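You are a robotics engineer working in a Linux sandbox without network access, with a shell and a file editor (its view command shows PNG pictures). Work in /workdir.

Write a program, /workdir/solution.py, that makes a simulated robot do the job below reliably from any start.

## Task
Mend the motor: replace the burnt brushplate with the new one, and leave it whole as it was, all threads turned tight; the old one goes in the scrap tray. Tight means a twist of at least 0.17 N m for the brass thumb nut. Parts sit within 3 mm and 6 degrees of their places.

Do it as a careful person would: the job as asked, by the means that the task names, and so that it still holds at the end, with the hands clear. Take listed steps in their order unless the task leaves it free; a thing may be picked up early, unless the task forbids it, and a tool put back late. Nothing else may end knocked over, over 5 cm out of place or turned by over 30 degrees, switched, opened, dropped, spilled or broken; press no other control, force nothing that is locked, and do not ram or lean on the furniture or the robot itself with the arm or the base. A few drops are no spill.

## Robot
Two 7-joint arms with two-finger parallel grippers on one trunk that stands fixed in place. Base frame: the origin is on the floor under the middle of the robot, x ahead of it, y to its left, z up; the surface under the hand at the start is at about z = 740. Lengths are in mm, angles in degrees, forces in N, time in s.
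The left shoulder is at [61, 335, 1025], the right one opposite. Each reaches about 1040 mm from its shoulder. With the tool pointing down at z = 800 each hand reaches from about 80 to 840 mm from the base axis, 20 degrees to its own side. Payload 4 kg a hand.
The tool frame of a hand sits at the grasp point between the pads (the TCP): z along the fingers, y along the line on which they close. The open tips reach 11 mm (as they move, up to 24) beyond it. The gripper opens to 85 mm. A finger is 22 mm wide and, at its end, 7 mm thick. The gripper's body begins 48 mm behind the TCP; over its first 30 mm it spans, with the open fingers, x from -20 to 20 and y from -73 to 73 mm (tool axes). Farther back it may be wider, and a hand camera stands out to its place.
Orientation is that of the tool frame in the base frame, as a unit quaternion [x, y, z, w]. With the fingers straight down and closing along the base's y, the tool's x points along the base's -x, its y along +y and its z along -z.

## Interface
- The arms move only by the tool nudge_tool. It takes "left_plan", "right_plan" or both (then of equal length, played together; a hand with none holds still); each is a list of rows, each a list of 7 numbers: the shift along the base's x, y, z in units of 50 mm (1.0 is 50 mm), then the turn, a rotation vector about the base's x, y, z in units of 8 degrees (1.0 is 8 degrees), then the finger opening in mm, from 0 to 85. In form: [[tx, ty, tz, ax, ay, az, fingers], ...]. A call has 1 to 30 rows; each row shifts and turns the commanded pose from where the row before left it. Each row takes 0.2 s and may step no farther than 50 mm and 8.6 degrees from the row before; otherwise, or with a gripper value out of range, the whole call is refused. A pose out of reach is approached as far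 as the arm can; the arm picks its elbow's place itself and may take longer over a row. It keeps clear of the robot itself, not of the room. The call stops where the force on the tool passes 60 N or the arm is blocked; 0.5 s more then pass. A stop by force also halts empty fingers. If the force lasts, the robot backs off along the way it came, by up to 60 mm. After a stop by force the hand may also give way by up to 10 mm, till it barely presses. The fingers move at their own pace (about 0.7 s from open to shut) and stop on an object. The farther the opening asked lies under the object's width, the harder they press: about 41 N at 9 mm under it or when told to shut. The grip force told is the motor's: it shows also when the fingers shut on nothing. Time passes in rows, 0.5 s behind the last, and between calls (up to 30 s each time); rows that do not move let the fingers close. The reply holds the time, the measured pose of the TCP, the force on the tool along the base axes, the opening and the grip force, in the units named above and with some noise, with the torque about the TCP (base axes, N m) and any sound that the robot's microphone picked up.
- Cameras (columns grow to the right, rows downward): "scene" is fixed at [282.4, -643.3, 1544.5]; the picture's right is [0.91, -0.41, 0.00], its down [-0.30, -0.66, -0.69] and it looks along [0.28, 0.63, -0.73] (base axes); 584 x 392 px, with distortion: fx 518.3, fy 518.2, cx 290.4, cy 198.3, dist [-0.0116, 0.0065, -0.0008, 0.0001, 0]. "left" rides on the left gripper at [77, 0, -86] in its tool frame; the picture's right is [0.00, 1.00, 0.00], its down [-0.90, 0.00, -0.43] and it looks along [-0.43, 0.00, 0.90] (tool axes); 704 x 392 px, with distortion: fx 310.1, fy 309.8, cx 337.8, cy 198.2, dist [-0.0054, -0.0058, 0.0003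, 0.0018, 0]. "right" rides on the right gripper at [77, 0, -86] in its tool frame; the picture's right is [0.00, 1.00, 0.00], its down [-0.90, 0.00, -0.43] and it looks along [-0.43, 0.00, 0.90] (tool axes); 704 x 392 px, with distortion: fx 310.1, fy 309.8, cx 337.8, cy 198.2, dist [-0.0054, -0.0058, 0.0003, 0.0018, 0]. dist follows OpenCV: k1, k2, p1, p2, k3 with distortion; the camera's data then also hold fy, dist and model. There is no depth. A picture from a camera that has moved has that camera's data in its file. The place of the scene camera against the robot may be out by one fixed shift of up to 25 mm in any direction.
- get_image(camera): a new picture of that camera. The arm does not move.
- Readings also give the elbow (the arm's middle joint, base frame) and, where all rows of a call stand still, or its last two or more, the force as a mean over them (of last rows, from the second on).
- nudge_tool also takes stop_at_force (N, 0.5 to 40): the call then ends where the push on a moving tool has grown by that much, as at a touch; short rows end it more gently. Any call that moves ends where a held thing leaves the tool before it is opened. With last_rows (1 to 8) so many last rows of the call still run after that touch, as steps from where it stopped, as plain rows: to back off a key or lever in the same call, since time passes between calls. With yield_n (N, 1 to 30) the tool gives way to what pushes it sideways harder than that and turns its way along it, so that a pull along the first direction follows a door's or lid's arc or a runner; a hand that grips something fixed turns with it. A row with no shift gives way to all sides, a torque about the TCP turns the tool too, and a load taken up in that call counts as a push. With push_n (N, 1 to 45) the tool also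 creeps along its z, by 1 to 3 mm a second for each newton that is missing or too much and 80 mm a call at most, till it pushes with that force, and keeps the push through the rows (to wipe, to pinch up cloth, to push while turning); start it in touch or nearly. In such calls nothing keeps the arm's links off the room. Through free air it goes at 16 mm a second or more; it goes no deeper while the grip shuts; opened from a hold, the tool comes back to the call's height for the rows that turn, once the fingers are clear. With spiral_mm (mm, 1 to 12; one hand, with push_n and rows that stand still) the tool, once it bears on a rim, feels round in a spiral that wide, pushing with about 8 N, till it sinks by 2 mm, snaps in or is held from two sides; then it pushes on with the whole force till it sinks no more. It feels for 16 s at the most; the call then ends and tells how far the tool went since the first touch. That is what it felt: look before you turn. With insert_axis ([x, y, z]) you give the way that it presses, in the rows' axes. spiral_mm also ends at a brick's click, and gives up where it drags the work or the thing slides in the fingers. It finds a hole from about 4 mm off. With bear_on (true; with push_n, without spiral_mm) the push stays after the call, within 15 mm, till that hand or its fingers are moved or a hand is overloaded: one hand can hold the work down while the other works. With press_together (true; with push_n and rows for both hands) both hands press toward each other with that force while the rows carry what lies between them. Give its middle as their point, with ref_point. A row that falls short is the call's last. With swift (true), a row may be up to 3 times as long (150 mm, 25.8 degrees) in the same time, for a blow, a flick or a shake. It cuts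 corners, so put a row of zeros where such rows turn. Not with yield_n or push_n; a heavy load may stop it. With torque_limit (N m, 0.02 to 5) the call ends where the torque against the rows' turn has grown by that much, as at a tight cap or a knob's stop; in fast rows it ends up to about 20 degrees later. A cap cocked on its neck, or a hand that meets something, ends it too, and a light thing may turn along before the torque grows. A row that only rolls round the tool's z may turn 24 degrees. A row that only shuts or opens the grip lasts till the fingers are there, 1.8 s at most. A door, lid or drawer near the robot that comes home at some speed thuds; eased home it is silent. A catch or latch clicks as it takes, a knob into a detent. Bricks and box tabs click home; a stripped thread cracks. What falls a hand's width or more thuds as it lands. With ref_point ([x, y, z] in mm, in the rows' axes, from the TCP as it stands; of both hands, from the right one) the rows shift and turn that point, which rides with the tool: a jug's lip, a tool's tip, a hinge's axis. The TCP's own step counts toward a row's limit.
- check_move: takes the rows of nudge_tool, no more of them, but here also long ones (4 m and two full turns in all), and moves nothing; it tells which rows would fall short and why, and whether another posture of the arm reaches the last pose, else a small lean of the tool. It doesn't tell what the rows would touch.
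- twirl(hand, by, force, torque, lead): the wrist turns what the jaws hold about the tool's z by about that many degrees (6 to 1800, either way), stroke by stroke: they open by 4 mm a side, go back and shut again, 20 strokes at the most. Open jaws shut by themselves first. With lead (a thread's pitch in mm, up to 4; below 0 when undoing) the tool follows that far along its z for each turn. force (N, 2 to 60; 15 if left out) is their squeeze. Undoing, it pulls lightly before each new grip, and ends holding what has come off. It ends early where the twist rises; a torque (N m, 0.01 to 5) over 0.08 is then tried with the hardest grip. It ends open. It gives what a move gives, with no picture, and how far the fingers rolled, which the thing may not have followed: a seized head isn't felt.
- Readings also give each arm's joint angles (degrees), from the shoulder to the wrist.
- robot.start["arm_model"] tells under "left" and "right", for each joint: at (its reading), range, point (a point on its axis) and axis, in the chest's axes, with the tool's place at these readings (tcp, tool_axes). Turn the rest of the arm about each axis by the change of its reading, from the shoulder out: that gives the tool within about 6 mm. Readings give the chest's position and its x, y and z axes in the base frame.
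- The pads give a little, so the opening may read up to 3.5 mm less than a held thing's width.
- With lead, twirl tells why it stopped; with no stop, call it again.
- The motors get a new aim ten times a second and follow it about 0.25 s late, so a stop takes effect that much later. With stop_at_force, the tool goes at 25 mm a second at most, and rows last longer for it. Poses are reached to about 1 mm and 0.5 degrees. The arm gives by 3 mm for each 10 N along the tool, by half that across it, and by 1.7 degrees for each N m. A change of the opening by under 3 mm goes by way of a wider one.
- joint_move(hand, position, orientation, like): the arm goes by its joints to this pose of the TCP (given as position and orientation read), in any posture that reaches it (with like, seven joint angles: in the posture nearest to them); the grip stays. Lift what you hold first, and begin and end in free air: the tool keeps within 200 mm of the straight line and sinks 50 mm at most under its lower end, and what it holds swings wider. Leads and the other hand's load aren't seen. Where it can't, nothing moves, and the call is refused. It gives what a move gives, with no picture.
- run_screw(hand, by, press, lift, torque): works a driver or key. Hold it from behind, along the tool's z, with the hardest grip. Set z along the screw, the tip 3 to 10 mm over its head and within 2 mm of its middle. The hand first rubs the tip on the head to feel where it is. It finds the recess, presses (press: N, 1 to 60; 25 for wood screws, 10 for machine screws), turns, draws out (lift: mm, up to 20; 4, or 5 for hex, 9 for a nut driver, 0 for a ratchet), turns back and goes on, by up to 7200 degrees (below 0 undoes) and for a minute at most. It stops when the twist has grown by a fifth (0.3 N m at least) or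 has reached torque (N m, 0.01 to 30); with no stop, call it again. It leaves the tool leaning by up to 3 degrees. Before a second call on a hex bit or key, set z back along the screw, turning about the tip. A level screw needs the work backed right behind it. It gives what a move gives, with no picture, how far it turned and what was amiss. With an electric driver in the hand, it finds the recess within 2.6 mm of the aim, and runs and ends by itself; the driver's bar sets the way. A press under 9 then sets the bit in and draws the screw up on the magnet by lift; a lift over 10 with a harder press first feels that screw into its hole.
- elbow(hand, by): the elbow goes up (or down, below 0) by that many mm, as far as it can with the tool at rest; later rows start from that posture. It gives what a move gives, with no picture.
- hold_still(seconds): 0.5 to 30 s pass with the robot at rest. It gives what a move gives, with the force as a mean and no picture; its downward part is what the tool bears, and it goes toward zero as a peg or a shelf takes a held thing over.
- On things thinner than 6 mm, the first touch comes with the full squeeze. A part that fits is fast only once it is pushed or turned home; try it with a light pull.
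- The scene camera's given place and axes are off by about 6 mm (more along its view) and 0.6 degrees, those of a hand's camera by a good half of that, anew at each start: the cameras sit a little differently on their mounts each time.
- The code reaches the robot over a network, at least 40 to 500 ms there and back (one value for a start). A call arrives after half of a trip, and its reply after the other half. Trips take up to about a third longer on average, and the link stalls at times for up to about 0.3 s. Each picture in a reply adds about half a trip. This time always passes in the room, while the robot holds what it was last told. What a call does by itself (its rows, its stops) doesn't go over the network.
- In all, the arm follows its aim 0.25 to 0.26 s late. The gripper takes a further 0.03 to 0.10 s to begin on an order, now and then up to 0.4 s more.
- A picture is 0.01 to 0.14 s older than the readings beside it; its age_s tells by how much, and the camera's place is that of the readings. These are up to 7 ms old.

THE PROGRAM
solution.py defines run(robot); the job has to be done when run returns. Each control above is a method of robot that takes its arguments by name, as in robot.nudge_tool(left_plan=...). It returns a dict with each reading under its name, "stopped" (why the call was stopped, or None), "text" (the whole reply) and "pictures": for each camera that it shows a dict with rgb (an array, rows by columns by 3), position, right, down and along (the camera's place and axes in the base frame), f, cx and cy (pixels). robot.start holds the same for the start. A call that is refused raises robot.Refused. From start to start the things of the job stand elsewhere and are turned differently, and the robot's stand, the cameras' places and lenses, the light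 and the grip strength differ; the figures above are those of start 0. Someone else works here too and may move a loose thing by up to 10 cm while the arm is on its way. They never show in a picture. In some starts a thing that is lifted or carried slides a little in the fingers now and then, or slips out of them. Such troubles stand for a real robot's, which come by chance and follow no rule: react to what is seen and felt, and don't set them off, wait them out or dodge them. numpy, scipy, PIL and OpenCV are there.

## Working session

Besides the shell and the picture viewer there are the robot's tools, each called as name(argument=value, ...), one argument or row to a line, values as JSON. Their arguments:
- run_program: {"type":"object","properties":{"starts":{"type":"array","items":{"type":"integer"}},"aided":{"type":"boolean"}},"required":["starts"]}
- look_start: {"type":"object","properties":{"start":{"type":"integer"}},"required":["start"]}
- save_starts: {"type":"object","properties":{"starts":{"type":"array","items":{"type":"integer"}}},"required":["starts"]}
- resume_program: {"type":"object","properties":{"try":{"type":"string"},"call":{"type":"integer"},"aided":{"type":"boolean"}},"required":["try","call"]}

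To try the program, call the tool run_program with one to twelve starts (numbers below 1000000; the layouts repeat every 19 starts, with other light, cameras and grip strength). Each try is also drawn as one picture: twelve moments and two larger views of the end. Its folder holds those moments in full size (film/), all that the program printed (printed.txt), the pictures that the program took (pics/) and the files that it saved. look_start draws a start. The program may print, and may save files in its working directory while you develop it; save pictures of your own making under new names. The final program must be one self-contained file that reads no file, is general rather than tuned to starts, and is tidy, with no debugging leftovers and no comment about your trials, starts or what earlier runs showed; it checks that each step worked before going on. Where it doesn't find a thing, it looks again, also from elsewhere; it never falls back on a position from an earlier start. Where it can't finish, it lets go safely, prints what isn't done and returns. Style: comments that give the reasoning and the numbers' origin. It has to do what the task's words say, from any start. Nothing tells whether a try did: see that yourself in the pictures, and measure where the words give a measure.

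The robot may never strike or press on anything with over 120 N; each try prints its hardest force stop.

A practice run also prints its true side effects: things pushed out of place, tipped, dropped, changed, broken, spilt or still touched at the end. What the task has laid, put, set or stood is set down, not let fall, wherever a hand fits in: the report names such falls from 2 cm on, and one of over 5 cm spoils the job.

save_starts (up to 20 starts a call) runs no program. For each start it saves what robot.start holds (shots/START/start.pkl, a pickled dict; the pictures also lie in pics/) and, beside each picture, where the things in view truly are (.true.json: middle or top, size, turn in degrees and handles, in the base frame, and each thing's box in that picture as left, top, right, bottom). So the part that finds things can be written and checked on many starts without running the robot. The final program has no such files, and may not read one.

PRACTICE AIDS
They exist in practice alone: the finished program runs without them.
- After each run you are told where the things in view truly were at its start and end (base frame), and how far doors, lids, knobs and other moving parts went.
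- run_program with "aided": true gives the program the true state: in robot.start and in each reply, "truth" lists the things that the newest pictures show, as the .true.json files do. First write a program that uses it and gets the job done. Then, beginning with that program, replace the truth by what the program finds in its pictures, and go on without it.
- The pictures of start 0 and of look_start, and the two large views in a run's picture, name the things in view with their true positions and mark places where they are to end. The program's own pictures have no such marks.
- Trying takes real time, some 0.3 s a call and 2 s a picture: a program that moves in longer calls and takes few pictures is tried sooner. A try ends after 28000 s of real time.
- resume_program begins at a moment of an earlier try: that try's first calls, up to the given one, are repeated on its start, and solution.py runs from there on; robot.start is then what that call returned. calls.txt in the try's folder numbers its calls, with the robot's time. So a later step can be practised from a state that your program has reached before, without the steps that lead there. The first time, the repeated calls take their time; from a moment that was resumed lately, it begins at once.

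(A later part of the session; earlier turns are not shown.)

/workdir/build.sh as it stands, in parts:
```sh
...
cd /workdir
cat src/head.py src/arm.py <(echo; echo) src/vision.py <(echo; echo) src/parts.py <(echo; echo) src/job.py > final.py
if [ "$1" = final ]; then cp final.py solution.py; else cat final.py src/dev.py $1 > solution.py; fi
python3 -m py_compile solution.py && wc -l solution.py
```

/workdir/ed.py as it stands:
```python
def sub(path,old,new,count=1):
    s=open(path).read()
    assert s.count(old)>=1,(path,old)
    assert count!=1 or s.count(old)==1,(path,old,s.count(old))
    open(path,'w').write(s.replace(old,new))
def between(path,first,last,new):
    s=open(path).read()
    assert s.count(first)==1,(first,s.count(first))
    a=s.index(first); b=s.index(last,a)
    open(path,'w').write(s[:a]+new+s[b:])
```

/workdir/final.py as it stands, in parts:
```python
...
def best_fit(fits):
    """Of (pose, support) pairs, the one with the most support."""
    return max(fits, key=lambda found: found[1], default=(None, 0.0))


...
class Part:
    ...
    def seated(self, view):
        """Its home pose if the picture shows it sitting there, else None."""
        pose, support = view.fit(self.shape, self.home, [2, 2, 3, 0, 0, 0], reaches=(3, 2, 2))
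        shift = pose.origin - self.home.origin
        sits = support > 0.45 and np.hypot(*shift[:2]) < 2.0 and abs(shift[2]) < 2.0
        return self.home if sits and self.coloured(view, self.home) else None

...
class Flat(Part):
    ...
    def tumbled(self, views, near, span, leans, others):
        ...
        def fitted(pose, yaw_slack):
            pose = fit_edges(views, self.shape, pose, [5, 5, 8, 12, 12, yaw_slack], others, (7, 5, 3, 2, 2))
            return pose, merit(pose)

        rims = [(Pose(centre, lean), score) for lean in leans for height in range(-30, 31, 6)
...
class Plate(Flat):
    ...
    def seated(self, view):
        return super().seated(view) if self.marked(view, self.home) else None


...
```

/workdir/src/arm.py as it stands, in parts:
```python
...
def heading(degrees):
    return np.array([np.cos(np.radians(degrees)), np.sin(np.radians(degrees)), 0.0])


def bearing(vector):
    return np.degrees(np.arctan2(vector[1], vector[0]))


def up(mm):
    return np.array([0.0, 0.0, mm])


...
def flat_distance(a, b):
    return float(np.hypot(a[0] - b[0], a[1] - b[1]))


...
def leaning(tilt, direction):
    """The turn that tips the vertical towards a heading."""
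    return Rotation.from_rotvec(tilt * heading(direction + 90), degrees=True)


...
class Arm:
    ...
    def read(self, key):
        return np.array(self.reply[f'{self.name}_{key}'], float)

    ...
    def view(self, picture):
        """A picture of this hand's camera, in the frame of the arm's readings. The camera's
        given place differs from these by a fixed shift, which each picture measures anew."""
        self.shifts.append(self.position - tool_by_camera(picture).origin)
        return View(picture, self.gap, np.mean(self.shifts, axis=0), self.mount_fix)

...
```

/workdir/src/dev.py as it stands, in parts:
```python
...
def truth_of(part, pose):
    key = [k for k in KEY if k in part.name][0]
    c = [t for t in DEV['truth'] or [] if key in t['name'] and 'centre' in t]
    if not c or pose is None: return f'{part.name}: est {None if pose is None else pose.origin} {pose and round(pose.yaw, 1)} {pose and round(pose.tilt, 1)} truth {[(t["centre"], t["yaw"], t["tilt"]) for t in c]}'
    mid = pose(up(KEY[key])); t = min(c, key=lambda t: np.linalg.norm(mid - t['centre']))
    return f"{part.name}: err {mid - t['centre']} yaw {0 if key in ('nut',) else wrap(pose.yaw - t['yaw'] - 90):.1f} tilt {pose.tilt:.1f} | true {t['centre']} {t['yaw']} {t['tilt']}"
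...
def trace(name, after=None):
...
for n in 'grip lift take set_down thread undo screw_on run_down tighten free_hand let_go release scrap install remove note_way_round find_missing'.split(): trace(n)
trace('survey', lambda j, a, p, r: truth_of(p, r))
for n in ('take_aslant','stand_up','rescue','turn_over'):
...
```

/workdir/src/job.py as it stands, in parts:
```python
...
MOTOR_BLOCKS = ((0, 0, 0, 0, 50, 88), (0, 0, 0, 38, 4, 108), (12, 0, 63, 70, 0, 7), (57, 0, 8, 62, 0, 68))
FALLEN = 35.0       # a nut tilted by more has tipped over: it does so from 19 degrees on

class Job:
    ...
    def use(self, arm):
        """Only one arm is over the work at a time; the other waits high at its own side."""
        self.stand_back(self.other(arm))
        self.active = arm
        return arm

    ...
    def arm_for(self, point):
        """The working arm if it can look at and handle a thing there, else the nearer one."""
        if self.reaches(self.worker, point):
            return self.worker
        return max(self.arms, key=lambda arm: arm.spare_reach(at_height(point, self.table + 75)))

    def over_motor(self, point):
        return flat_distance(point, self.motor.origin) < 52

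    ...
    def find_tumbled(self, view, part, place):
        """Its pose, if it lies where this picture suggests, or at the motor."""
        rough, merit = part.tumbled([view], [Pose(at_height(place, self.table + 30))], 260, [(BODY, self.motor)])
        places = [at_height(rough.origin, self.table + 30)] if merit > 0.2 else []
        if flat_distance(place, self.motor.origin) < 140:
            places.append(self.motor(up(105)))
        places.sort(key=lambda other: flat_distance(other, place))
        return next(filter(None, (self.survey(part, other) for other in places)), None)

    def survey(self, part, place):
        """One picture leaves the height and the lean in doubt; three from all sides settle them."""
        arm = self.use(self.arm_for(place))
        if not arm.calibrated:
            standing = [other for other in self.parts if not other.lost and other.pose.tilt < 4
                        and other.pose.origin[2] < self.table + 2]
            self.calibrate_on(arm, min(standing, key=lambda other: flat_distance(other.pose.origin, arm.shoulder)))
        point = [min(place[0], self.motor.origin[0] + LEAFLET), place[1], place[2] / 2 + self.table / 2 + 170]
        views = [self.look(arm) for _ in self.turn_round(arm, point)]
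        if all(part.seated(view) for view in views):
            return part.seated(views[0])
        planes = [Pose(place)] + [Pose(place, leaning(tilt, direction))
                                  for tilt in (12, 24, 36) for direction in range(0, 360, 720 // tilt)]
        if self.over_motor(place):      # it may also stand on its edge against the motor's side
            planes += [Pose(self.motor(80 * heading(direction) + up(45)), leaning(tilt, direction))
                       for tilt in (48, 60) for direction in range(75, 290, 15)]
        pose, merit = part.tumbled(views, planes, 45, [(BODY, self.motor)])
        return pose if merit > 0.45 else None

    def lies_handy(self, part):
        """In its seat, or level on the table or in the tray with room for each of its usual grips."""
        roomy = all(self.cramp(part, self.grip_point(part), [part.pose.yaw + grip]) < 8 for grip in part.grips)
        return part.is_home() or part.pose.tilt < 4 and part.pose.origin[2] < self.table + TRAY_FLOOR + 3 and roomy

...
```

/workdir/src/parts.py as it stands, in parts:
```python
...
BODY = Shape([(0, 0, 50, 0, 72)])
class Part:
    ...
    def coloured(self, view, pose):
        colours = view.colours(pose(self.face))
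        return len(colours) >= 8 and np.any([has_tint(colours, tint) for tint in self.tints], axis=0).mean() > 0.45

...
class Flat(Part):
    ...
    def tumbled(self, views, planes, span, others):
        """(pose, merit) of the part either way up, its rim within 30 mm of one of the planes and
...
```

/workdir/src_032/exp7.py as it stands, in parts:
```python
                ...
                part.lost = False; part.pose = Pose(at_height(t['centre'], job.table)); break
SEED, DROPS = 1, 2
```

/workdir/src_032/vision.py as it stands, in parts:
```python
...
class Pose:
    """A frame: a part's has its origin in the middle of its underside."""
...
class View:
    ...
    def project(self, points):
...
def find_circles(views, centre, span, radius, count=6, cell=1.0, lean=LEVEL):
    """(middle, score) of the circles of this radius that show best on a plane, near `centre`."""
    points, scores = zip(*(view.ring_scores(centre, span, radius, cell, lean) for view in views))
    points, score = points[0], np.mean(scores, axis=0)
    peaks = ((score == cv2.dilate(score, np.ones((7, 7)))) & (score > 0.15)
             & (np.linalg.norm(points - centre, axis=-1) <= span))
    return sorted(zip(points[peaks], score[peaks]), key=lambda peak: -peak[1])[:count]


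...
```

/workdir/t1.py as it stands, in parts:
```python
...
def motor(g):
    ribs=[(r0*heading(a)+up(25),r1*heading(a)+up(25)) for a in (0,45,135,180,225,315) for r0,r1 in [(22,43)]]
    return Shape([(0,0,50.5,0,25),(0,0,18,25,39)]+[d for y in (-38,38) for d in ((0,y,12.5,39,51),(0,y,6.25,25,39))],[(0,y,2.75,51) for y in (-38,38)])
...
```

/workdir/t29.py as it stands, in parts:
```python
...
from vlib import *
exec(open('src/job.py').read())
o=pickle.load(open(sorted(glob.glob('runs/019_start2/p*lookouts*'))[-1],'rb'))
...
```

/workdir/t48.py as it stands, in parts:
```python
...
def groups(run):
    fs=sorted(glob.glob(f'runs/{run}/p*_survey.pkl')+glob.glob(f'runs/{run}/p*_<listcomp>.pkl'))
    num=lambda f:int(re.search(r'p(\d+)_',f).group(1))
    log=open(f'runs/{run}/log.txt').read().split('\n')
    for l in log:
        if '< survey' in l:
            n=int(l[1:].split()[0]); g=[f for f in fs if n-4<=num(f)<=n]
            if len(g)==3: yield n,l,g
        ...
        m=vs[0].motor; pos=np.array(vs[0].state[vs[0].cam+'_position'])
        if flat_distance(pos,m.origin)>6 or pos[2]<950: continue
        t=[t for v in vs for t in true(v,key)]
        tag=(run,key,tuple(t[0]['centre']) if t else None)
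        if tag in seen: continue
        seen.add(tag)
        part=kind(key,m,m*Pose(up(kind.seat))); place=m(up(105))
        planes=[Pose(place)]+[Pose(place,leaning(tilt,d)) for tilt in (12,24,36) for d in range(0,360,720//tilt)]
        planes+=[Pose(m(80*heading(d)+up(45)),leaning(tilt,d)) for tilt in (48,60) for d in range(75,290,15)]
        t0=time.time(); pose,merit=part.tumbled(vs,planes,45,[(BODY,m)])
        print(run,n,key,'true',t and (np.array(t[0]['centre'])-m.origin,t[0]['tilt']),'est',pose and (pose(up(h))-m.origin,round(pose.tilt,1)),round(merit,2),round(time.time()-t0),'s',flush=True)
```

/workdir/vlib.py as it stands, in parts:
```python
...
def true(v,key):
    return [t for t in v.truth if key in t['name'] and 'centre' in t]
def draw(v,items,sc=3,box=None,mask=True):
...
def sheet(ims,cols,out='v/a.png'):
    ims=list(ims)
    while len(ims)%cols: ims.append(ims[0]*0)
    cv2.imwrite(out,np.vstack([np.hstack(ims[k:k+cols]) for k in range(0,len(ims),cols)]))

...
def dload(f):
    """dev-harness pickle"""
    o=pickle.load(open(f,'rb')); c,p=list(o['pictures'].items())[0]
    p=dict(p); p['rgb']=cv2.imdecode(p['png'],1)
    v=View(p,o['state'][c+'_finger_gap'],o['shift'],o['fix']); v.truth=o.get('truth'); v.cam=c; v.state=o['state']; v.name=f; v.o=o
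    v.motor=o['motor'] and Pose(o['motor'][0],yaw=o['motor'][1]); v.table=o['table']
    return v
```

View /workdir/v/a.png

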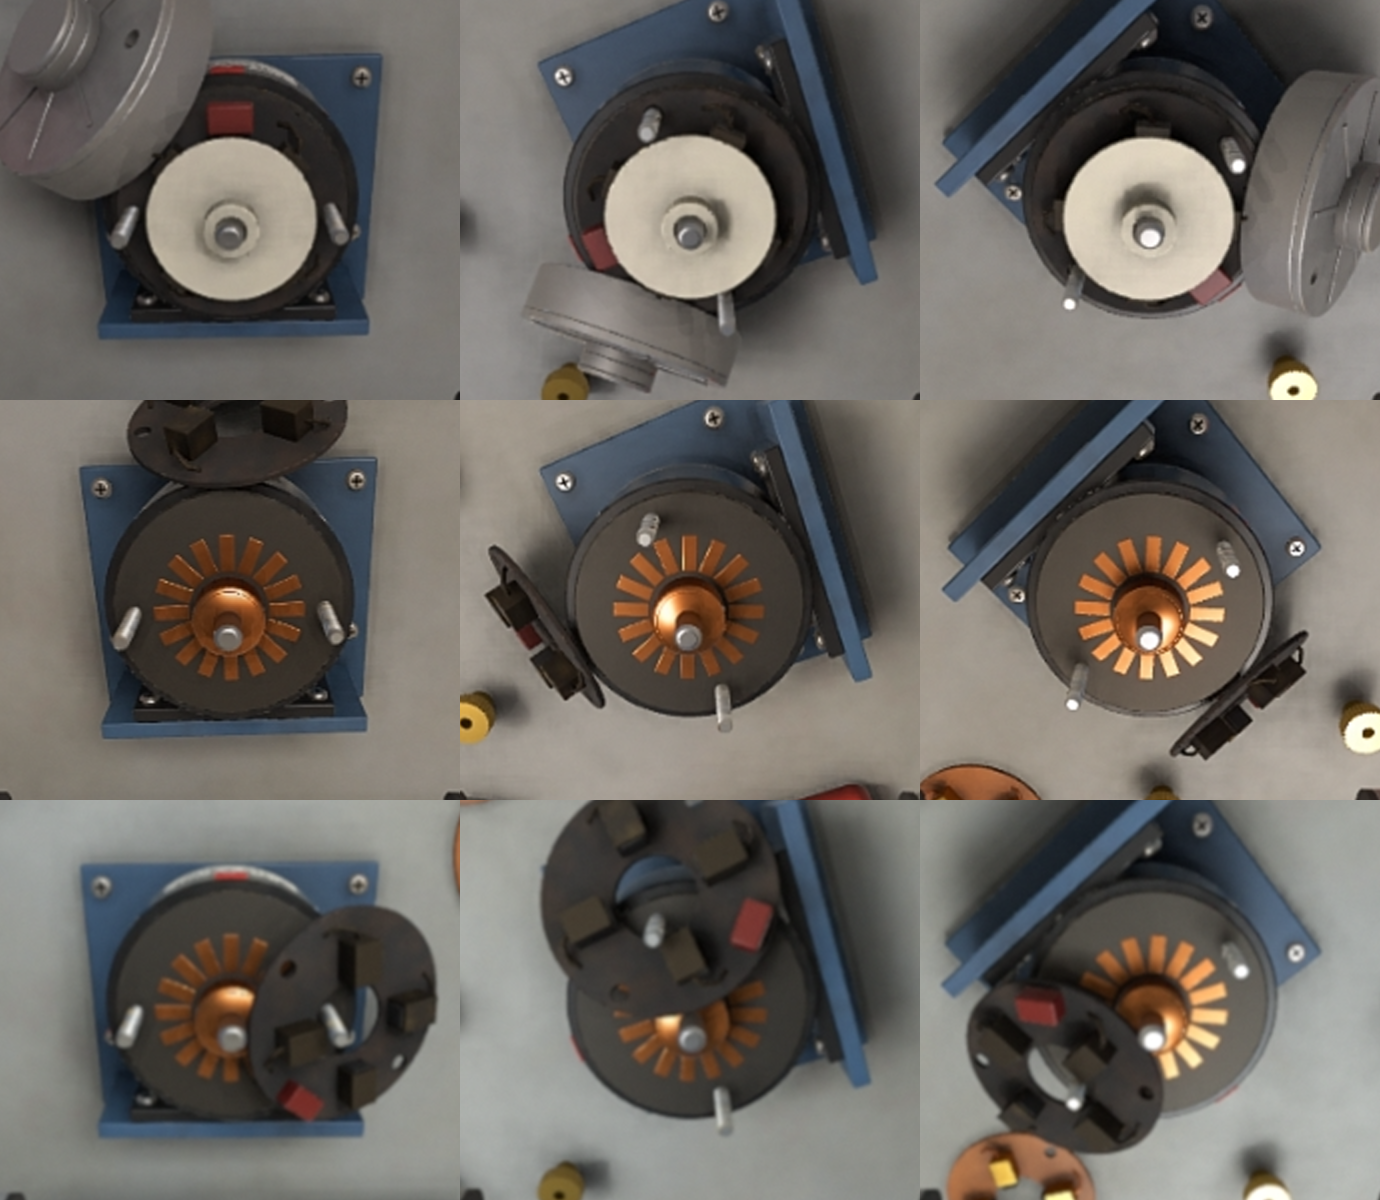

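```bash
cd /workdir && python3 - <<'E'
from ed import *
V='src/vision.py'
sub(V,'''    points, score = points[0], np.mean(scores, axis=0)
''','''    # A view counts the less, the more nearly edge-on it sees the plane.
    facing = [max(0.01, lean.apply(up(1)) @ (view.eye - centre) / np.linalg.norm(view.eye - centre)) for view in views]
    points, score = points[0], np.average(scores, axis=0, weights=np.square(facing))
''')
s=open('t48.py').read()
s=s.replace("place=m(up(105))","place=m(up(98))").replace("planes,45,","planes,60,")
s=s.replace("        if tag in seen: continue","        if tag in seen or not t or flat_distance(t[0]['centre'],m.origin)>100: continue")
s=s.replace("if flat_distance(pos,m.origin)>6 or pos[2]<950","if flat_distance(pos,m.origin)>6 or pos[2]<950")
open('t48.py','w').write(s)
E
(python3 t48.py 032_start1 032_start0 032_start8 > v/o1.txt 2>&1 &) ; python3 t48.py 032_start3 032_start5 032_start6; sleep 20; cat v/o1.txt
```

```text
032_start3 133 cover true (array([-19.96,  -0.3 ,  96.  ]), 28) est (array([-20.27,  -0.14,  94.77]), 28.2) 1.6 18 s
032_start3 178 cover true (array([-53.96, -57.3 ,  52.  ]), 56) est (array([-3.77, -8.14, 40.28]), 135.0) 0.1 18 s
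032_start5 522 new true (array([-97.72,  15.7 ,   7.1 ]), 0) est (array([ 1.15,  9.28, 51.  ]), 143.7) -0.08 21 s
032_start6 123 cover true (array([ 1.  , -0.19, 91.  ]), 0) est (array([ 0.5 , -0.26, 91.06]), 0.6) 1.23 19 s
032_start6 366 burnt true (array([ 3.  , 48.81, 81.  ]), 25) est (array([ 3.19, 48.21, 80.43]), 25.4) 1.21 21 s
032_start1 129 cover true (array([ -7.89,  -1.32, 104.9 ]), 16) est (array([ -8.1 ,  -1.13, 103.65]), 16.7) 1.57 17 s
032_start1 194 cover true (array([-19.89,  -0.32,  96.9 ]), 28) est (array([-19.87,  -0.04,  96.31]), 28.4) 1.65 19 s
032_start1 438 burnt true (array([-74.89,   3.68,  41.9 ]), 62) est (array([ 1.1 , -0.85, 76.91]), 174.2) 0.29 20 s
032_start0 196 cover true (array([-19.83,  -0.28,  97.1 ]), 28) est (array([-20.05,   0.09,  96.99]), 28.6) 1.63 20 s
032_start8 121 cover true (array([ 21.13,  -0.41, 100.2 ]), 18) est (array([ 20.93,   0.14, 100.7 ]), 17.2) 1.56 21 s
```

```bash
cd /workdir && cat > t50.py <<'E'
from t48 import *
ims=[]
for run,n,kind,key,h in (('032_start3',178,Cover,'cover',19.5),('032_start1',438,BurntPlate,'burnt',7.5)):
    g=[g for k,l,g in groups(run) if k==n][0]
    vs=[dload(f) for f in g]; m=vs[0].motor
    t=[t for v in vs for t in true(v,key)][0]
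    part=kind(key,m,m*Pose(up(kind.seat)))
    d=bearing(np.array(t['centre'])-m.origin); lean=leaning(t['tilt'],d)
    rim=Pose(t['centre'],lean)*Pose(up(part.rim[1]-h)); print('rim',rim.origin-m.origin,d)
    place=m(up(98))
    A=[Pose(place)]+[Pose(place,leaning(tilt,d)) for tilt in (12,24,36) for d in range(0,360,720//tilt)]
    B=[Pose(m(80*heading(d)+up(45)),leaning(tilt,d)) for tilt in (48,60) for d in range(75,290,15)]
    for planes in (A,B):
        rims=[(Pose(c,p.turn),s) for p in planes for hh in range(-30,31,6) for c,s in find_circles(vs,p(up(hh)),60,part.rim[0],3,2.0,p.turn)]
        rims.sort(key=lambda r:-r[1])
        print([(np.round(r.origin-m.origin).tolist(),round(r.tilt),round(float(s),2),[int(part.coloured(v,r*Pose(up(-part.rim[1])))) for v in vs]) for r,s in rims[:8]])
    pose,merit=part.tumbled(vs,B,30,[(BODY,m)]); print('steep only',pose(up(h))-m.origin,pose.tilt,merit)
    for v in vs:
        im=draw(v,[(part.shape,pose)],2,mask=False)
        c=v.project(np.array([t['centre']],float))[0]*2
        ims.append(cv2.getRectSubPix(im,(460,400),tuple(map(float,c))))
sheet(ims,3)
E
python3 t50.py
```

```text
rim [-56.91 -60.44  54.91] -133.28050133750372
[([2.0, 14.0, 66.0], 36, 0.65, [1, 1, 1]), ([-3.0, 8.0, 55.0], 36, 0.64, [1, 1, 1]), ([0.0, 10.0, 61.0], 36, 0.63, [1, 1, 1]), ([-4.0, 10.0, 53.0], 36, 0.63, [1, 1, 1]), ([3.0, 12.0, 60.0], 36, 0.63, [1, 1, 1]), ([2.0, 14.0, 73.0], 36, 0.62, [1, 1, 1]), ([5.0, 9.0, 69.0], 36, 0.62, [1, 1, 1]), ([-0.0, 14.0, 67.0], 36, 0.62, [1, 1, 1])]
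[([-58.0, -56.0, 79.0], 60, 0.48, [1, 1, 1]), ([-56.0, -57.0, 93.0], 60, 0.47, [1, 1, 1]), ([-54.0, -50.0, 80.0], 48, 0.47, [1, 1, 1]), ([-62.0, -60.0, 59.0], 60, 0.45, [1, 1, 1]), ([-52.0, -53.0, 69.0], 48, 0.44, [1, 1, 1]), ([-55.0, -45.0, 91.0], 48, 0.43, [1, 1, 1]), ([-55.0, -55.0, 57.0], 48, 0.43, [1, 1, 1]), ([-53.0, -52.0, 54.0], 48, 0.4, [1, 1, 1])]
steep only [-55.22 -58.21  49.29] 55.948031132495494 0.956954272997754
rim [-70.92   3.49  39.79] 177.18473684453866
[([-0.0, -0.0, 80.0], 0, 0.62, [1, 1, 0]), ([-2.0, 2.0, 85.0], 12, 0.6, [1, 1, 0]), ([-1.0, 4.0, 85.0], 12, 0.59, [1, 1, 0]), ([-5.0, 2.0, 89.0], 24, 0.59, [1, 1, 0]), ([-0.0, -0.0, 86.0], 0, 0.59, [1, 1, 0]), ([2.0, 9.0, 88.0], 24, 0.58, [1, 1, 0]), ([-2.0, 4.0, 85.0], 12, 0.57, [1, 1, 0]), ([1.0, -0.0, 85.0], 12, 0.57, [1, 1, 0])]
[([-73.0, 4.0, 45.0], 60, 0.52, [1, 1, 1]), ([-72.0, 4.0, 35.0], 60, 0.5, [1, 1, 1]), ([-78.0, 10.0, 81.0], 60, 0.46, [1, 0, 0]), ([-75.0, 6.0, 53.0], 60, 0.46, [1, 0, 0]), ([-77.0, 5.0, 58.0], 60, 0.45, [1, 0, 0]), ([-77.0, 6.0, 70.0], 60, 0.44, [1, 0, 0]), ([-76.0, 4.0, 63.0], 60, 0.44, [1, 0, 0]), ([-79.0, 8.0, 23.0], 60, 0.43, [1, 1, 1])]
steep only [-75.15   3.66  41.78] 61.87235314216171 1.0747720611113212
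```

View /workdir/v/a.png

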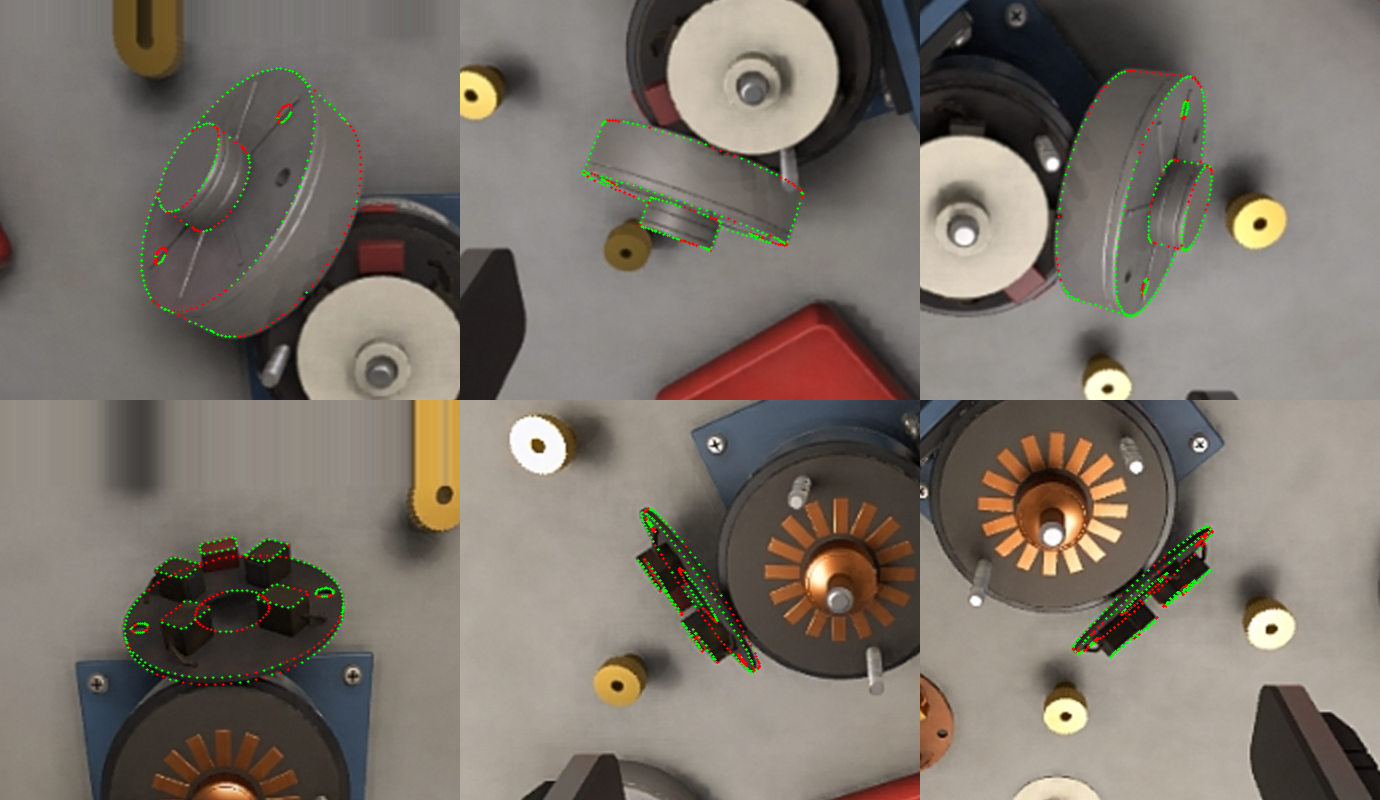

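```bash
cd /workdir && python3 - <<'E'
from ed import *
J='src/job.py'
between(J,'''        planes = [Pose(place)] + [Pose(place, leaning''','''    def lies_handy''','''        planes = [Pose(place)] + [Pose(place, leaning(tilt, direction))
                                  for tilt in (12, 24, 36) for direction in range(0, 360, 720 // tilt)]
        pose, merit = part.tumbled(views, planes, 60, [(BODY, self.motor)])
        if merit < 0.45 and self.over_motor(place):     # it may stand on its edge against the motor's side
            planes = [Pose(self.motor(80 * heading(direction) + up(45)), leaning(tilt, direction))
                      for tilt in (48, 60) for direction in range(75, 290, 15)]
            pose, merit = part.tumbled(views, planes, 30, [(BODY, self.motor)])
        return pose if merit >= 0.45 else None

''')
sub(J,"places.append(self.motor(up(105)))","places.append(self.motor(up(98)))")
E
grep -n "def find_tumbled" -A32 src/job.py
```

```text
620:    def find_tumbled(self, view, part, place):
621-        """Its pose, if it lies where this picture suggests, or at the motor."""
622-        rough, merit = part.tumbled([view], [Pose(at_height(place, self.table + 30))], 260, [(BODY, self.motor)])
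623-        places = [at_height(rough.origin, self.table + 30)] if merit > 0.2 else []
624-        if flat_distance(place, self.motor.origin) < 140:
625-            places.append(self.motor(up(98)))
626-        places.sort(key=lambda other: flat_distance(other, place))
627-        return next(filter(None, (self.survey(part, other) for other in places)), None)
628-
629-    def survey(self, part, place):
630-        """One picture leaves the height and the lean in doubt; three from all sides settle them."""
631-        arm = self.use(self.arm_for(place))
632-        if not arm.calibrated:
633-            standing = [other for other in self.parts if not other.lost and other.pose.tilt < 4
634-                        and other.pose.origin[2] < self.table + 2]
635-            self.calibrate_on(arm, min(standing, key=lambda other: flat_distance(other.pose.origin, arm.shoulder)))
636-        point = [min(place[0], self.motor.origin[0] + LEAFLET), place[1], place[2] / 2 + self.table / 2 + 170]
637-        views = [self.look(arm) for _ in self.turn_round(arm, point)]
638-        if all(part.seated(view) for view in views):
639-            return part.seated(views[0])
640-        planes = [Pose(place)] + [Pose(place, leaning(tilt, direction))
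641-                                  for tilt in (12, 24, 36) for direction in range(0, 360, 720 // tilt)]
642-        pose, merit = part.tumbled(views, planes, 60, [(BODY, self.motor)])
643-        if merit < 0.45 and self.over_motor(place):     # it may stand on its edge against the motor's side
644-            planes = [Pose(self.motor(80 * heading(direction) + up(45)), leaning(tilt, direction))
645-                      for tilt in (48, 60) for direction in range(75, 290, 15)]
646-            pose, merit = part.tumbled(views, planes, 30, [(BODY, self.motor)])
647-        return pose if merit >= 0.45 else None
648-
649-    def lies_handy(self, part):
650-        """In its seat, or level on the table or in the tray with room for each of its usual grips."""
651-        roomy = all(self.cramp(part, self.grip_point(part), [part.pose.yaw + grip]) < 8 for grip in part.grips)
652-        return part.is_home() or part.pose.tilt < 4 and part.pose.origin[2] < self.table + TRAY_FLOOR + 3 and roomy
```

```bash
cd /workdir && python3 - <<'E'
from ed import *
J='src/job.py'
between(J,'''        places.sort(key=lambda other: flat_distance(other, place))''','''        arm = self.use(self.arm_for(place))
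        if not arm.calibrated:''','''        pose, merit = best_fit(self.survey(part, other) for other in places)
        return pose if merit > FOUND else None

    def survey(self, part, place):
        """(pose, merit). One picture leaves the height and the lean in doubt; three from all sides settle them."""
''')
sub(J,"            return part.seated(views[0])\n","            return part.seated(views[0]), np.inf\n")
sub(J,"if merit < 0.45 and self.over_motor(place):     #","if merit < FOUND and self.over_motor(place):    #")
sub(J,"        return pose if merit >= 0.45 else None\n","        return pose, merit\n")
sub(J,"FALLEN = 35.0 ","FOUND = 0.5         # the merit of a fallen part's fit: the motor's own rims reach 0.4, a part 0.6 or more\nFALLEN = 35.0 ")
sub('src/dev.py',"trace('survey', lambda j, a, p, r: truth_of(p, r))","trace('survey', lambda j, a, p, r: f'merit {r[1]:.2f} ' + truth_of(p, r[0]))")
sub('src/exp7.py',"SEED, DROPS = 1, 2","SEED, DROPS = 1, 2\n")
E
./build.sh src/exp7.py; awk 'length>120{print FILENAME": "FNR}' final.py; python3 -m pyflakes final.py 2>&1 | head
```

```text
1924 solution.py
python3.13: No module named pyflakes
```

run_program(
  starts=[0,1,3,6,8,2,10,15],
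  aided=true,
)

```text
start 0: the program ran to its end; ended at 1282 s after 418 calls; force stops 0; side effects: none; picture: runs/033_start0/film.png
truly, at the start (base frame, mm): new brushplate middle [519.0, 130.0, 747.0], turned -38.0 degrees; motor end cover middle [635.0, -50.0, 831.0], turned -90.0 degrees; brass thumb nut middle [635.0, -12.0, 850.0], turned -90.0 degrees; brass thumb nut middle [635.0, -88.0, 850.0], turned -90.0 degrees; scrap tray top [656.0, -320.0, 744.0], turned -116.0 degrees
truly, at the end (base frame, mm): new brushplate middle [507.0, 180.0, 747.0], turned -58.0 degrees; insulating disc middle [649.0, -74.0, 846.0], turned -153.0 degrees; motor end cover middle [389.0, 186.0, 759.0], turned 85.0 degrees; brass thumb nut middle [496.0, -19.0, 753.0], turned -82.0 degrees; brass thumb nut middle [527.0, -140.0, 753.0], turned -80.0 degrees; burnt brushplate middle [636.0, -50.0, 822.0], turned -90.0 degrees; scrap tray top [656.0, -320.0, 744.0], turned -116.0 degrees
recover: the cover found no footing at the expected height
recover: the cover found no footing at the expected height
recover: the cover found no footing at the expected height
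REST cover call 111 out 1 [-138.9  159.6   20.1] tilt 179 LOST 76
free: the cover found no footing at the expected height
recover: the cover is not seen where it should be
recover: the insulating disc was not found
recover: the insulating disc was not found
REST insulating disc call 216 in 4 [ 14.1 -24.4 106.1] tilt 106 LOST 202

start 1: the program ran to its end; ended at 1331 s after 498 calls; force stops 0; side effects: none; picture: runs/033_start1/film.png
truly, at the start (base frame, mm): new brushplate middle [534.0, 190.0, 747.0], turned -143.0 degrees; motor end cover middle [585.0, 0.0, 831.0], turned -90.0 degrees; brass thumb nut middle [585.0, 38.0, 850.0], turned -90.0 degrees; brass thumb nut middle [585.0, -38.0, 850.0], turned -90.0 degrees; scrap tray top [563.0, -226.0, 744.0], turned -90.0 degrees; scrap tray middle [563.0, -226.0, 752.0], turned -90.0 degrees; white loom lead middle [574.0, -476.0, 744.0]; white loom plug middle [719.0, -410.0, 748.0], turned -90.0 degrees; red loom lead middle [620.0, -511.0, 744.0]
truly, at the end (base frame, mm): new brushplate middle [534.0, 190.0, 747.0], turned -143.0 degrees; insulating disc middle [570.0, 24.0, 846.0], turned -24.0 degrees; motor end cover middle [385.0, -130.0, 759.0], turned 14.0 degrees; brass thumb nut middle [445.0, -29.0, 753.0], turned -99.0 degrees; brass thumb nut middle [476.0, 90.0, 753.0], turned -82.0 degrees; burnt brushplate middle [585.0, 1.0, 822.0], turned -90.0 degrees; scrap tray top [563.0, -226.0, 744.0], turned -90.0 degrees; scrap tray middle [563.0, -226.0, 752.0], turned -90.0 degrees; white loom lead middle [574.0, -476.0, 744.0]
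REST cover call 111 still 8 [ -4.9  -1.3 101.1] tilt 10 RECOVERED 35
REST cover call 159 out 0 [-19.9  -0.3  97.1] tilt 28 RECOVERED 71
REST insulating disc call 264 in 3 [-93.9  63.7  12.1] tilt 151 RECOVERED 61
recover: the insulating disc was not found
recover: the insulating disc was not found
recover: the insulating disc was not found
REST insulating disc call 343 out 0 [-14.9  23.7 106.1] tilt 107 LOST 155

start 3: the program ran to its end; ended at 1324 s after 655 calls; force stops 0; side effects: none; picture: runs/033_start3/film.png
truly, at the start (base frame, mm): new brushplate middle [430.0, 82.0, 747.0], turned -2.0 degrees; motor end cover middle [585.0, -50.0, 831.0], turned -90.0 degrees; brass thumb nut middle [585.0, -12.0, 850.0], turned -90.0 degrees; brass thumb nut middle [585.0, -88.0, 850.0], turned -90.0 degrees; scrap tray top [513.0, -309.0, 744.0], turned -74.0 degrees; scrap tray middle [513.0, -309.0, 752.0], turned -74.0 degrees; white loom lead middle [574.0, -526.0, 744.0]; white loom plug middle [719.0, -460.0, 748.0], turned -90.0 degrees; red loom lead middle [620.0, -561.0, 744.0]; blue loom lead middle [615.0, -604.0, 744.0]; red loom plug middle [718.0, -617.0, 748.0], turned -180.0 degrees; blue loom plug middle [654.0, -682.0, 748.0], turned -180.0 degrees
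truly, at the end (base frame, mm): new brushplate middle [365.0, 91.0, 747.0], turned -48.0 degrees; insulating disc middle [345.0, -39.0, 745.0], turned 169.0 degrees; motor end cover middle [365.0, -180.0, 759.0], turned 6.0 degrees; brass thumb nut middle [414.0, -26.0, 751.0], turned -122.0 degrees; brass thumb nut middle [475.0, -140.0, 753.0], turned -81.0 degrees; burnt brushplate middle [526.0, 161.0, 747.0], turned 135.0 degrees; scrap tray top [513.0, -309.0, 744.0], turned -74.0 degrees; scrap tray middle [513.0, -309.0, 752.0], turned -74.0 degrees
REST cover call 112 out 0 [-0.9  0.7 91. ] tilt 0 RECOVERED 12
REST cover call 138 in 2 [-43.9 -59.3  59. ] tilt 59 RECOVERED 34
recover: there is no room for the hand at the insulating disc
REST insulating disc call 206 still 46 [ -79.9 -154.3    5. ] tilt 180 RECOVERED 77
REST insulating disc call 297 in 2 [-123.9   63.7    5. ] tilt 180 RECOVERED 66
REST burnt brushplate call 402 still 11 [-99.9 -12.3   7. ] tilt 0 RECOVERED 41
REST burnt brushplate call 454 out 1 [-151.9  -21.3    9. ] tilt 177 RECOVERED 58
REST new brushplate call 550 in 3 [-77.9  62.7  11. ] tilt 5 RECOVERED 41
REST new brushplate call 602 out 0 [-95.9  13.7   7. ] tilt 0 RECOVERED 34

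start 6: the program ran to its end; ended at 982 s after 474 calls; force stops 0; side effects: mend burnt is still touched; picture: runs/033_start6/film.png
truly, at the start (base frame, mm): new brushplate middle [527.0, 149.0, 747.0], turned -72.0 degrees; motor end cover middle [585.0, 0.0, 831.0], turned -90.0 degrees; brass thumb nut middle [585.0, 38.0, 850.0], turned -90.0 degrees; brass thumb nut middle [585.0, -38.0, 850.0], turned -90.0 degrees; scrap tray top [551.0, -255.0, 744.0], turned -94.0 degrees; scrap tray middle [551.0, -255.0, 752.0], turned -94.0 degrees; white loom lead middle [574.0, -476.0, 744.0]; white loom plug middle [719.0, -410.0, 748.0], turned -90.0 degrees; red loom lead middle [620.0, -511.0, 744.0]; blue loom lead middle [615.0, -554.0, 744.0]
truly, at the end (base frame, mm): new brushplate middle [527.0, 149.0, 747.0], turned -72.0 degrees; insulating disc middle [346.0, 60.0, 745.0], turned 167.0 degrees; motor end cover middle [356.0, -79.0, 759.0], turned 2.0 degrees; brass thumb nut middle [445.0, 31.0, 753.0], turned -102.0 degrees; brass thumb nut middle [475.0, -90.0, 753.0], turned -82.0 degrees; burnt brushplate middle [435.0, -200.0, 978.0], turned 135.0 degrees; scrap tray top [548.0, -270.0, 744.0], turned -95.0 degrees; scrap tray middle [548.0, -270.0, 752.0], turned -95.0 degrees; white loom lead middle [574.0, -476.0, 744.0]; white loom plug middle [719.0, -410.0, 748.0], turned -90.0 degrees; red loom lead middle [620.0, -511.0, 744.0]
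REST cover call 117 in 4 [  0.1   2.8 106.9] tilt 0 RECOVERED 41
REST cover call 171 out 1 [ -43.9 -147.2   18.9] tilt 180 RECOVERED 54
recover: left arm stopped in row 13 (left hand): the held thing left the tool
REST insulating disc call 264 out 0 [-118.9  -17.2    4.9] tilt 180 RECOVERED 60
REST insulating disc call 338 in 1 [-100.9  -23.2    4.9] tilt 0 RECOVERED 43
recover: the burnt brushplate found no footing at the expected height
recover: the burnt brushplate found no footing at the expected height
recover: there is no free place for the burnt brushplate
REST burnt brushplate call 416 still 45 [ 1.1 50.8 78.9] tilt 31 LOST 58

start 8: the program ran to its end; ended at 1745 s after 645 calls; force stops 0; side effects: mend burnt was dropped, not set down; picture: runs/033_start8/film.png
truly, at the start (base frame, mm): new brushplate middle [537.0, 55.0, 747.0], turned 58.0 degrees; motor end cover middle [685.0, -50.0, 831.0], turned -90.0 degrees; brass thumb nut middle [685.0, -12.0, 850.0], turned -90.0 degrees; brass thumb nut middle [685.0, -88.0, 850.0], turned -90.0 degrees; scrap tray top [664.0, -315.0, 744.0], turned -106.0 degrees; scrap tray middle [664.0, -315.0, 752.0], turned -106.0 degrees
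truly, at the end (base frame, mm): new brushplate middle [545.0, 51.0, 747.0], turned 42.0 degrees; insulating disc middle [632.0, -200.0, 745.0], turned 28.0 degrees; motor end cover middle [486.0, -220.0, 759.0], turned -4.0 degrees; brass thumb nut middle [545.0, -61.0, 753.0], turned -137.0 degrees; brass thumb nut middle [576.0, -139.0, 753.0], turned -81.0 degrees; burnt brushplate middle [796.0, -62.0, 751.0], turned 89.0 degrees; scrap tray top [665.0, -314.0, 744.0], turned -106.0 degrees; scrap tray middle [665.0, -314.0, 752.0], turned -106.0 degrees; motor leaflet middle [947.0, -3.0, 873.0], turned -85.0 degrees
REST cover call 114 in 4 [ 0.1 -0.4 91.1] tilt 0 RECOVERED 19
REST cover call 147 still 31 [-31.9 172.6  19.1] tilt 180 RECOVERED 76
recover: there is no room for the hand at the insulating disc
recover: there is no room for the hand at the insulating disc
recover: there is no room for the hand at the insulating disc
REST insulating disc call 258 still 4 [ -52.9 -150.4    5.1] tilt 180 LOST 56
REST burnt brushplate call 329 in 3 [-161.9    2.6   26.1] tilt 26 RECOVERED 73
recover: the burnt brushplate was not found
recover: the hand cannot get at the burnt brushplate
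recover: the hand cannot get at the burnt brushplate
REST burnt brushplate call 413 still 3 [111.1 -12.4  11.1] tilt 4 LOST 107
REST new brushplate call 533 in 1 [-45.9  96.6  11.1] tilt 5 RECOVERED 41
REST new brushplate call 585 in 4 [ -1.9   2.6 116.1] tilt 0 RECOVERED 42

start 2: the program ran to its end; ended at 1836 s after 715 calls; force stops 0; side effects: none; picture: runs/033_start2/film.png
truly, at the start (base frame, mm): new brushplate middle [591.0, 251.0, 747.0], turned 69.0 degrees; motor end cover middle [635.0, 50.0, 831.0], turned -90.0 degrees; brass thumb nut middle [635.0, 88.0, 850.0], turned -90.0 degrees; brass thumb nut middle [635.0, 12.0, 850.0], turned -90.0 degrees; scrap tray top [624.0, -188.0, 744.0], turned -89.0 degrees; scrap tray middle [624.0, -188.0, 752.0], turned -89.0 degrees; white loom lead middle [623.0, -426.0, 744.0]; white loom plug middle [769.0, -360.0, 748.0], turned -90.0 degrees
truly, at the end (base frame, mm): new brushplate middle [717.0, 63.0, 784.0], turned 81.0 degrees; insulating disc middle [535.0, -49.0, 745.0], turned -155.0 degrees; motor end cover middle [405.0, 150.0, 759.0], turned -1.0 degrees; brass thumb nut middle [478.0, 17.0, 751.0], turned -46.0 degrees; brass thumb nut middle [526.0, 141.0, 753.0], turned -3.0 degrees; burnt brushplate middle [396.0, -31.0, 747.0], turned -132.0 degrees; scrap tray top [624.0, -188.0, 744.0], turned -89.0 degrees; scrap tray middle [624.0, -188.0, 752.0], turned -89.0 degrees; white loom lead middle [623.0, -426.0, 744.0]; red loom lead middle [670.0, -462.0, 744.0]; blue loom lead middle [664.0, -504.0, 744.0]; white loom plug middle [769.0, -360.0, 748.0], turned -90.0 degrees
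REST cover call 112 still 9 [-19.7   0.   97.1] tilt 28 RECOVERED 41
REST cover call 166 still 3 [ -0.7   1.  107.1] tilt 0 RECOVERED 41
REST insulating disc call 238 still 9 [-203.7 -375.     5.1] tilt 180 RECOVERED 101
REST insulating disc call 352 still 43 [-161.7   40.     5.1] tilt 180 RECOVERED 64
REST burnt brushplate call 452 out 0 [-92.7 -32.   11.1] tilt 4 RECOVERED 34
REST burnt brushplate call 497 out 0 [-105.7    7.     7.1] tilt 0 RECOVERED 34
fetch new brushplate: left arm stopped in row 6 (left hand): the held thing left the tool
recover: the new brushplate was not found
recover: the new brushplate was not found
recover: the new brushplate was not found
REST new brushplate call 586 still 9 [82.3 13.  44.1] tilt 73 LOST 128

start 10: the program ran to its end; ended at 1664 s after 781 calls; force stops 0; side effects: none; picture: runs/033_start10/film.png
truly, at the start (base frame, mm): new brushplate middle [616.0, 258.0, 747.0], turned 59.0 degrees; motor end cover middle [535.0, 100.0, 831.0], turned -90.0 degrees; brass thumb nut middle [535.0, 138.0, 850.0], turned -90.0 degrees; brass thumb nut middle [535.0, 62.0, 850.0], turned -90.0 degrees; scrap tray top [589.0, -69.0, 744.0], turned -86.0 degrees
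truly, at the end (base frame, mm): new brushplate middle [315.0, 330.0, 747.0], turned 64.0 degrees; insulating disc middle [325.0, 200.0, 745.0], turned 132.0 degrees; motor end cover middle [465.0, 300.0, 759.0], turned -169.0 degrees; brass thumb nut middle [425.0, 190.0, 753.0], turned -78.0 degrees; brass thumb nut middle [416.0, 12.0, 753.0], turned -13.0 degrees; burnt brushplate middle [295.0, -50.0, 747.0], turned 132.0 degrees; scrap tray top [589.0, -69.0, 744.0], turned -86.0 degrees; white loom lead middle [523.0, -376.0, 744.0]; blue loom lead middle [564.0, -454.0, 744.0]; red loom lead middle [570.0, -412.0, 744.0]; blue loom plug middle [604.0, -532.0, 748.0], turned 180.0 degrees
nut: the left nut has slipped out of the fingers
REST cover call 129 still 49 [-60.8 203.9  19.2] tilt 180 RECOVERED 61
REST cover call 207 in 4 [-19.8  -0.1  97.2] tilt 28 RECOVERED 34
recover: the insulating disc found no footing at the expected height
recover: the insulating disc found no footing at the expected height
REST insulating disc call 273 out 1 [-313.8  -84.1    5.2] tilt 180 RECOVERED 90
recover: right arm stopped in row 20 (right hand): the held thing left the tool
REST insulating disc call 375 in 3 [-63.8  74.9   5.2] tilt 180 RECOVERED 64
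REST burnt brushplate call 476 still 3 [-89.8 -36.1  11.2] tilt 4 RECOVERED 41
REST burnt brushplate call 528 in 1 [-63.8 -78.1  12.2] tilt 6 RECOVERED 41
fetch new brushplate: left arm stopped in row 6 (left hand): the held thing left the tool
fetch new brushplate: left arm stopped in row 6 (left hand): the held thing left the tool
REST new brushplate call 668 still 3 [ -1.8  -5.1 116.2] tilt 0 RECOVERED 41
REST new brushplate call 720 in 3 [-218.8   -3.1    7.2] tilt 0 RECOVERED 39

start 15: the program ran to its end; ended at 1971 s after 765 calls; force stops 0; side effects: mend burnt was dropped, not set down; picture: runs/033_start15/film.png
truly, at the start (base frame, mm): new brushplate middle [425.0, 198.0, 747.0], turned 116.0 degrees; motor end cover middle [535.0, 50.0, 831.0], turned -90.0 degrees; brass thumb nut middle [535.0, 88.0, 850.0], turned -90.0 degrees; brass thumb nut middle [535.0, 12.0, 850.0], turned -90.0 degrees; scrap tray top [683.0, -179.0, 744.0], turned -84.0 degrees; motor leaflet middle [745.0, 138.0, 873.0], turned -94.0 degrees
truly, at the end (base frame, mm): new brushplate middle [425.0, 191.0, 747.0], turned 44.0 degrees; insulating disc middle [305.0, 120.0, 745.0], turned -38.0 degrees; motor end cover middle [435.0, -169.0, 759.0], turned -115.0 degrees; brass thumb nut middle [395.0, 80.0, 753.0], turned -96.0 degrees; brass thumb nut middle [425.0, -39.0, 753.0], turned -92.0 degrees; burnt brushplate middle [625.0, 73.0, 781.0], turned -117.0 degrees; motor leaflet middle [745.0, 138.0, 873.0], turned -94.0 degrees
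REST cover call 111 still 8 [-19.7  -0.1  97.2] tilt 28 RECOVERED 51
REST cover call 176 still 5 [-15.7   2.9 100.2] tilt 23 RECOVERED 48
REST insulating disc call 259 in 3 [-79.7 106.9   7.2] tilt 169 RECOVERED 62
REST insulating disc call 338 out 1 [-102.7  -37.1    5.2] tilt 180 RECOVERED 55
recover: the burnt brushplate was not found
recover: the burnt brushplate was not found
recover: the burnt brushplate was not found
REST burnt brushplate call 432 in 4 [89.3 21.9 41.2] tilt 56 LOST 202
REST new brushplate call 648 out 0 [ 26.3   9.9 102.2] tilt 30 RECOVERED 39
REST new brushplate call 701 out 0 [-13.7  -7.1 106.2] tilt 35 RECOVERED 45
```

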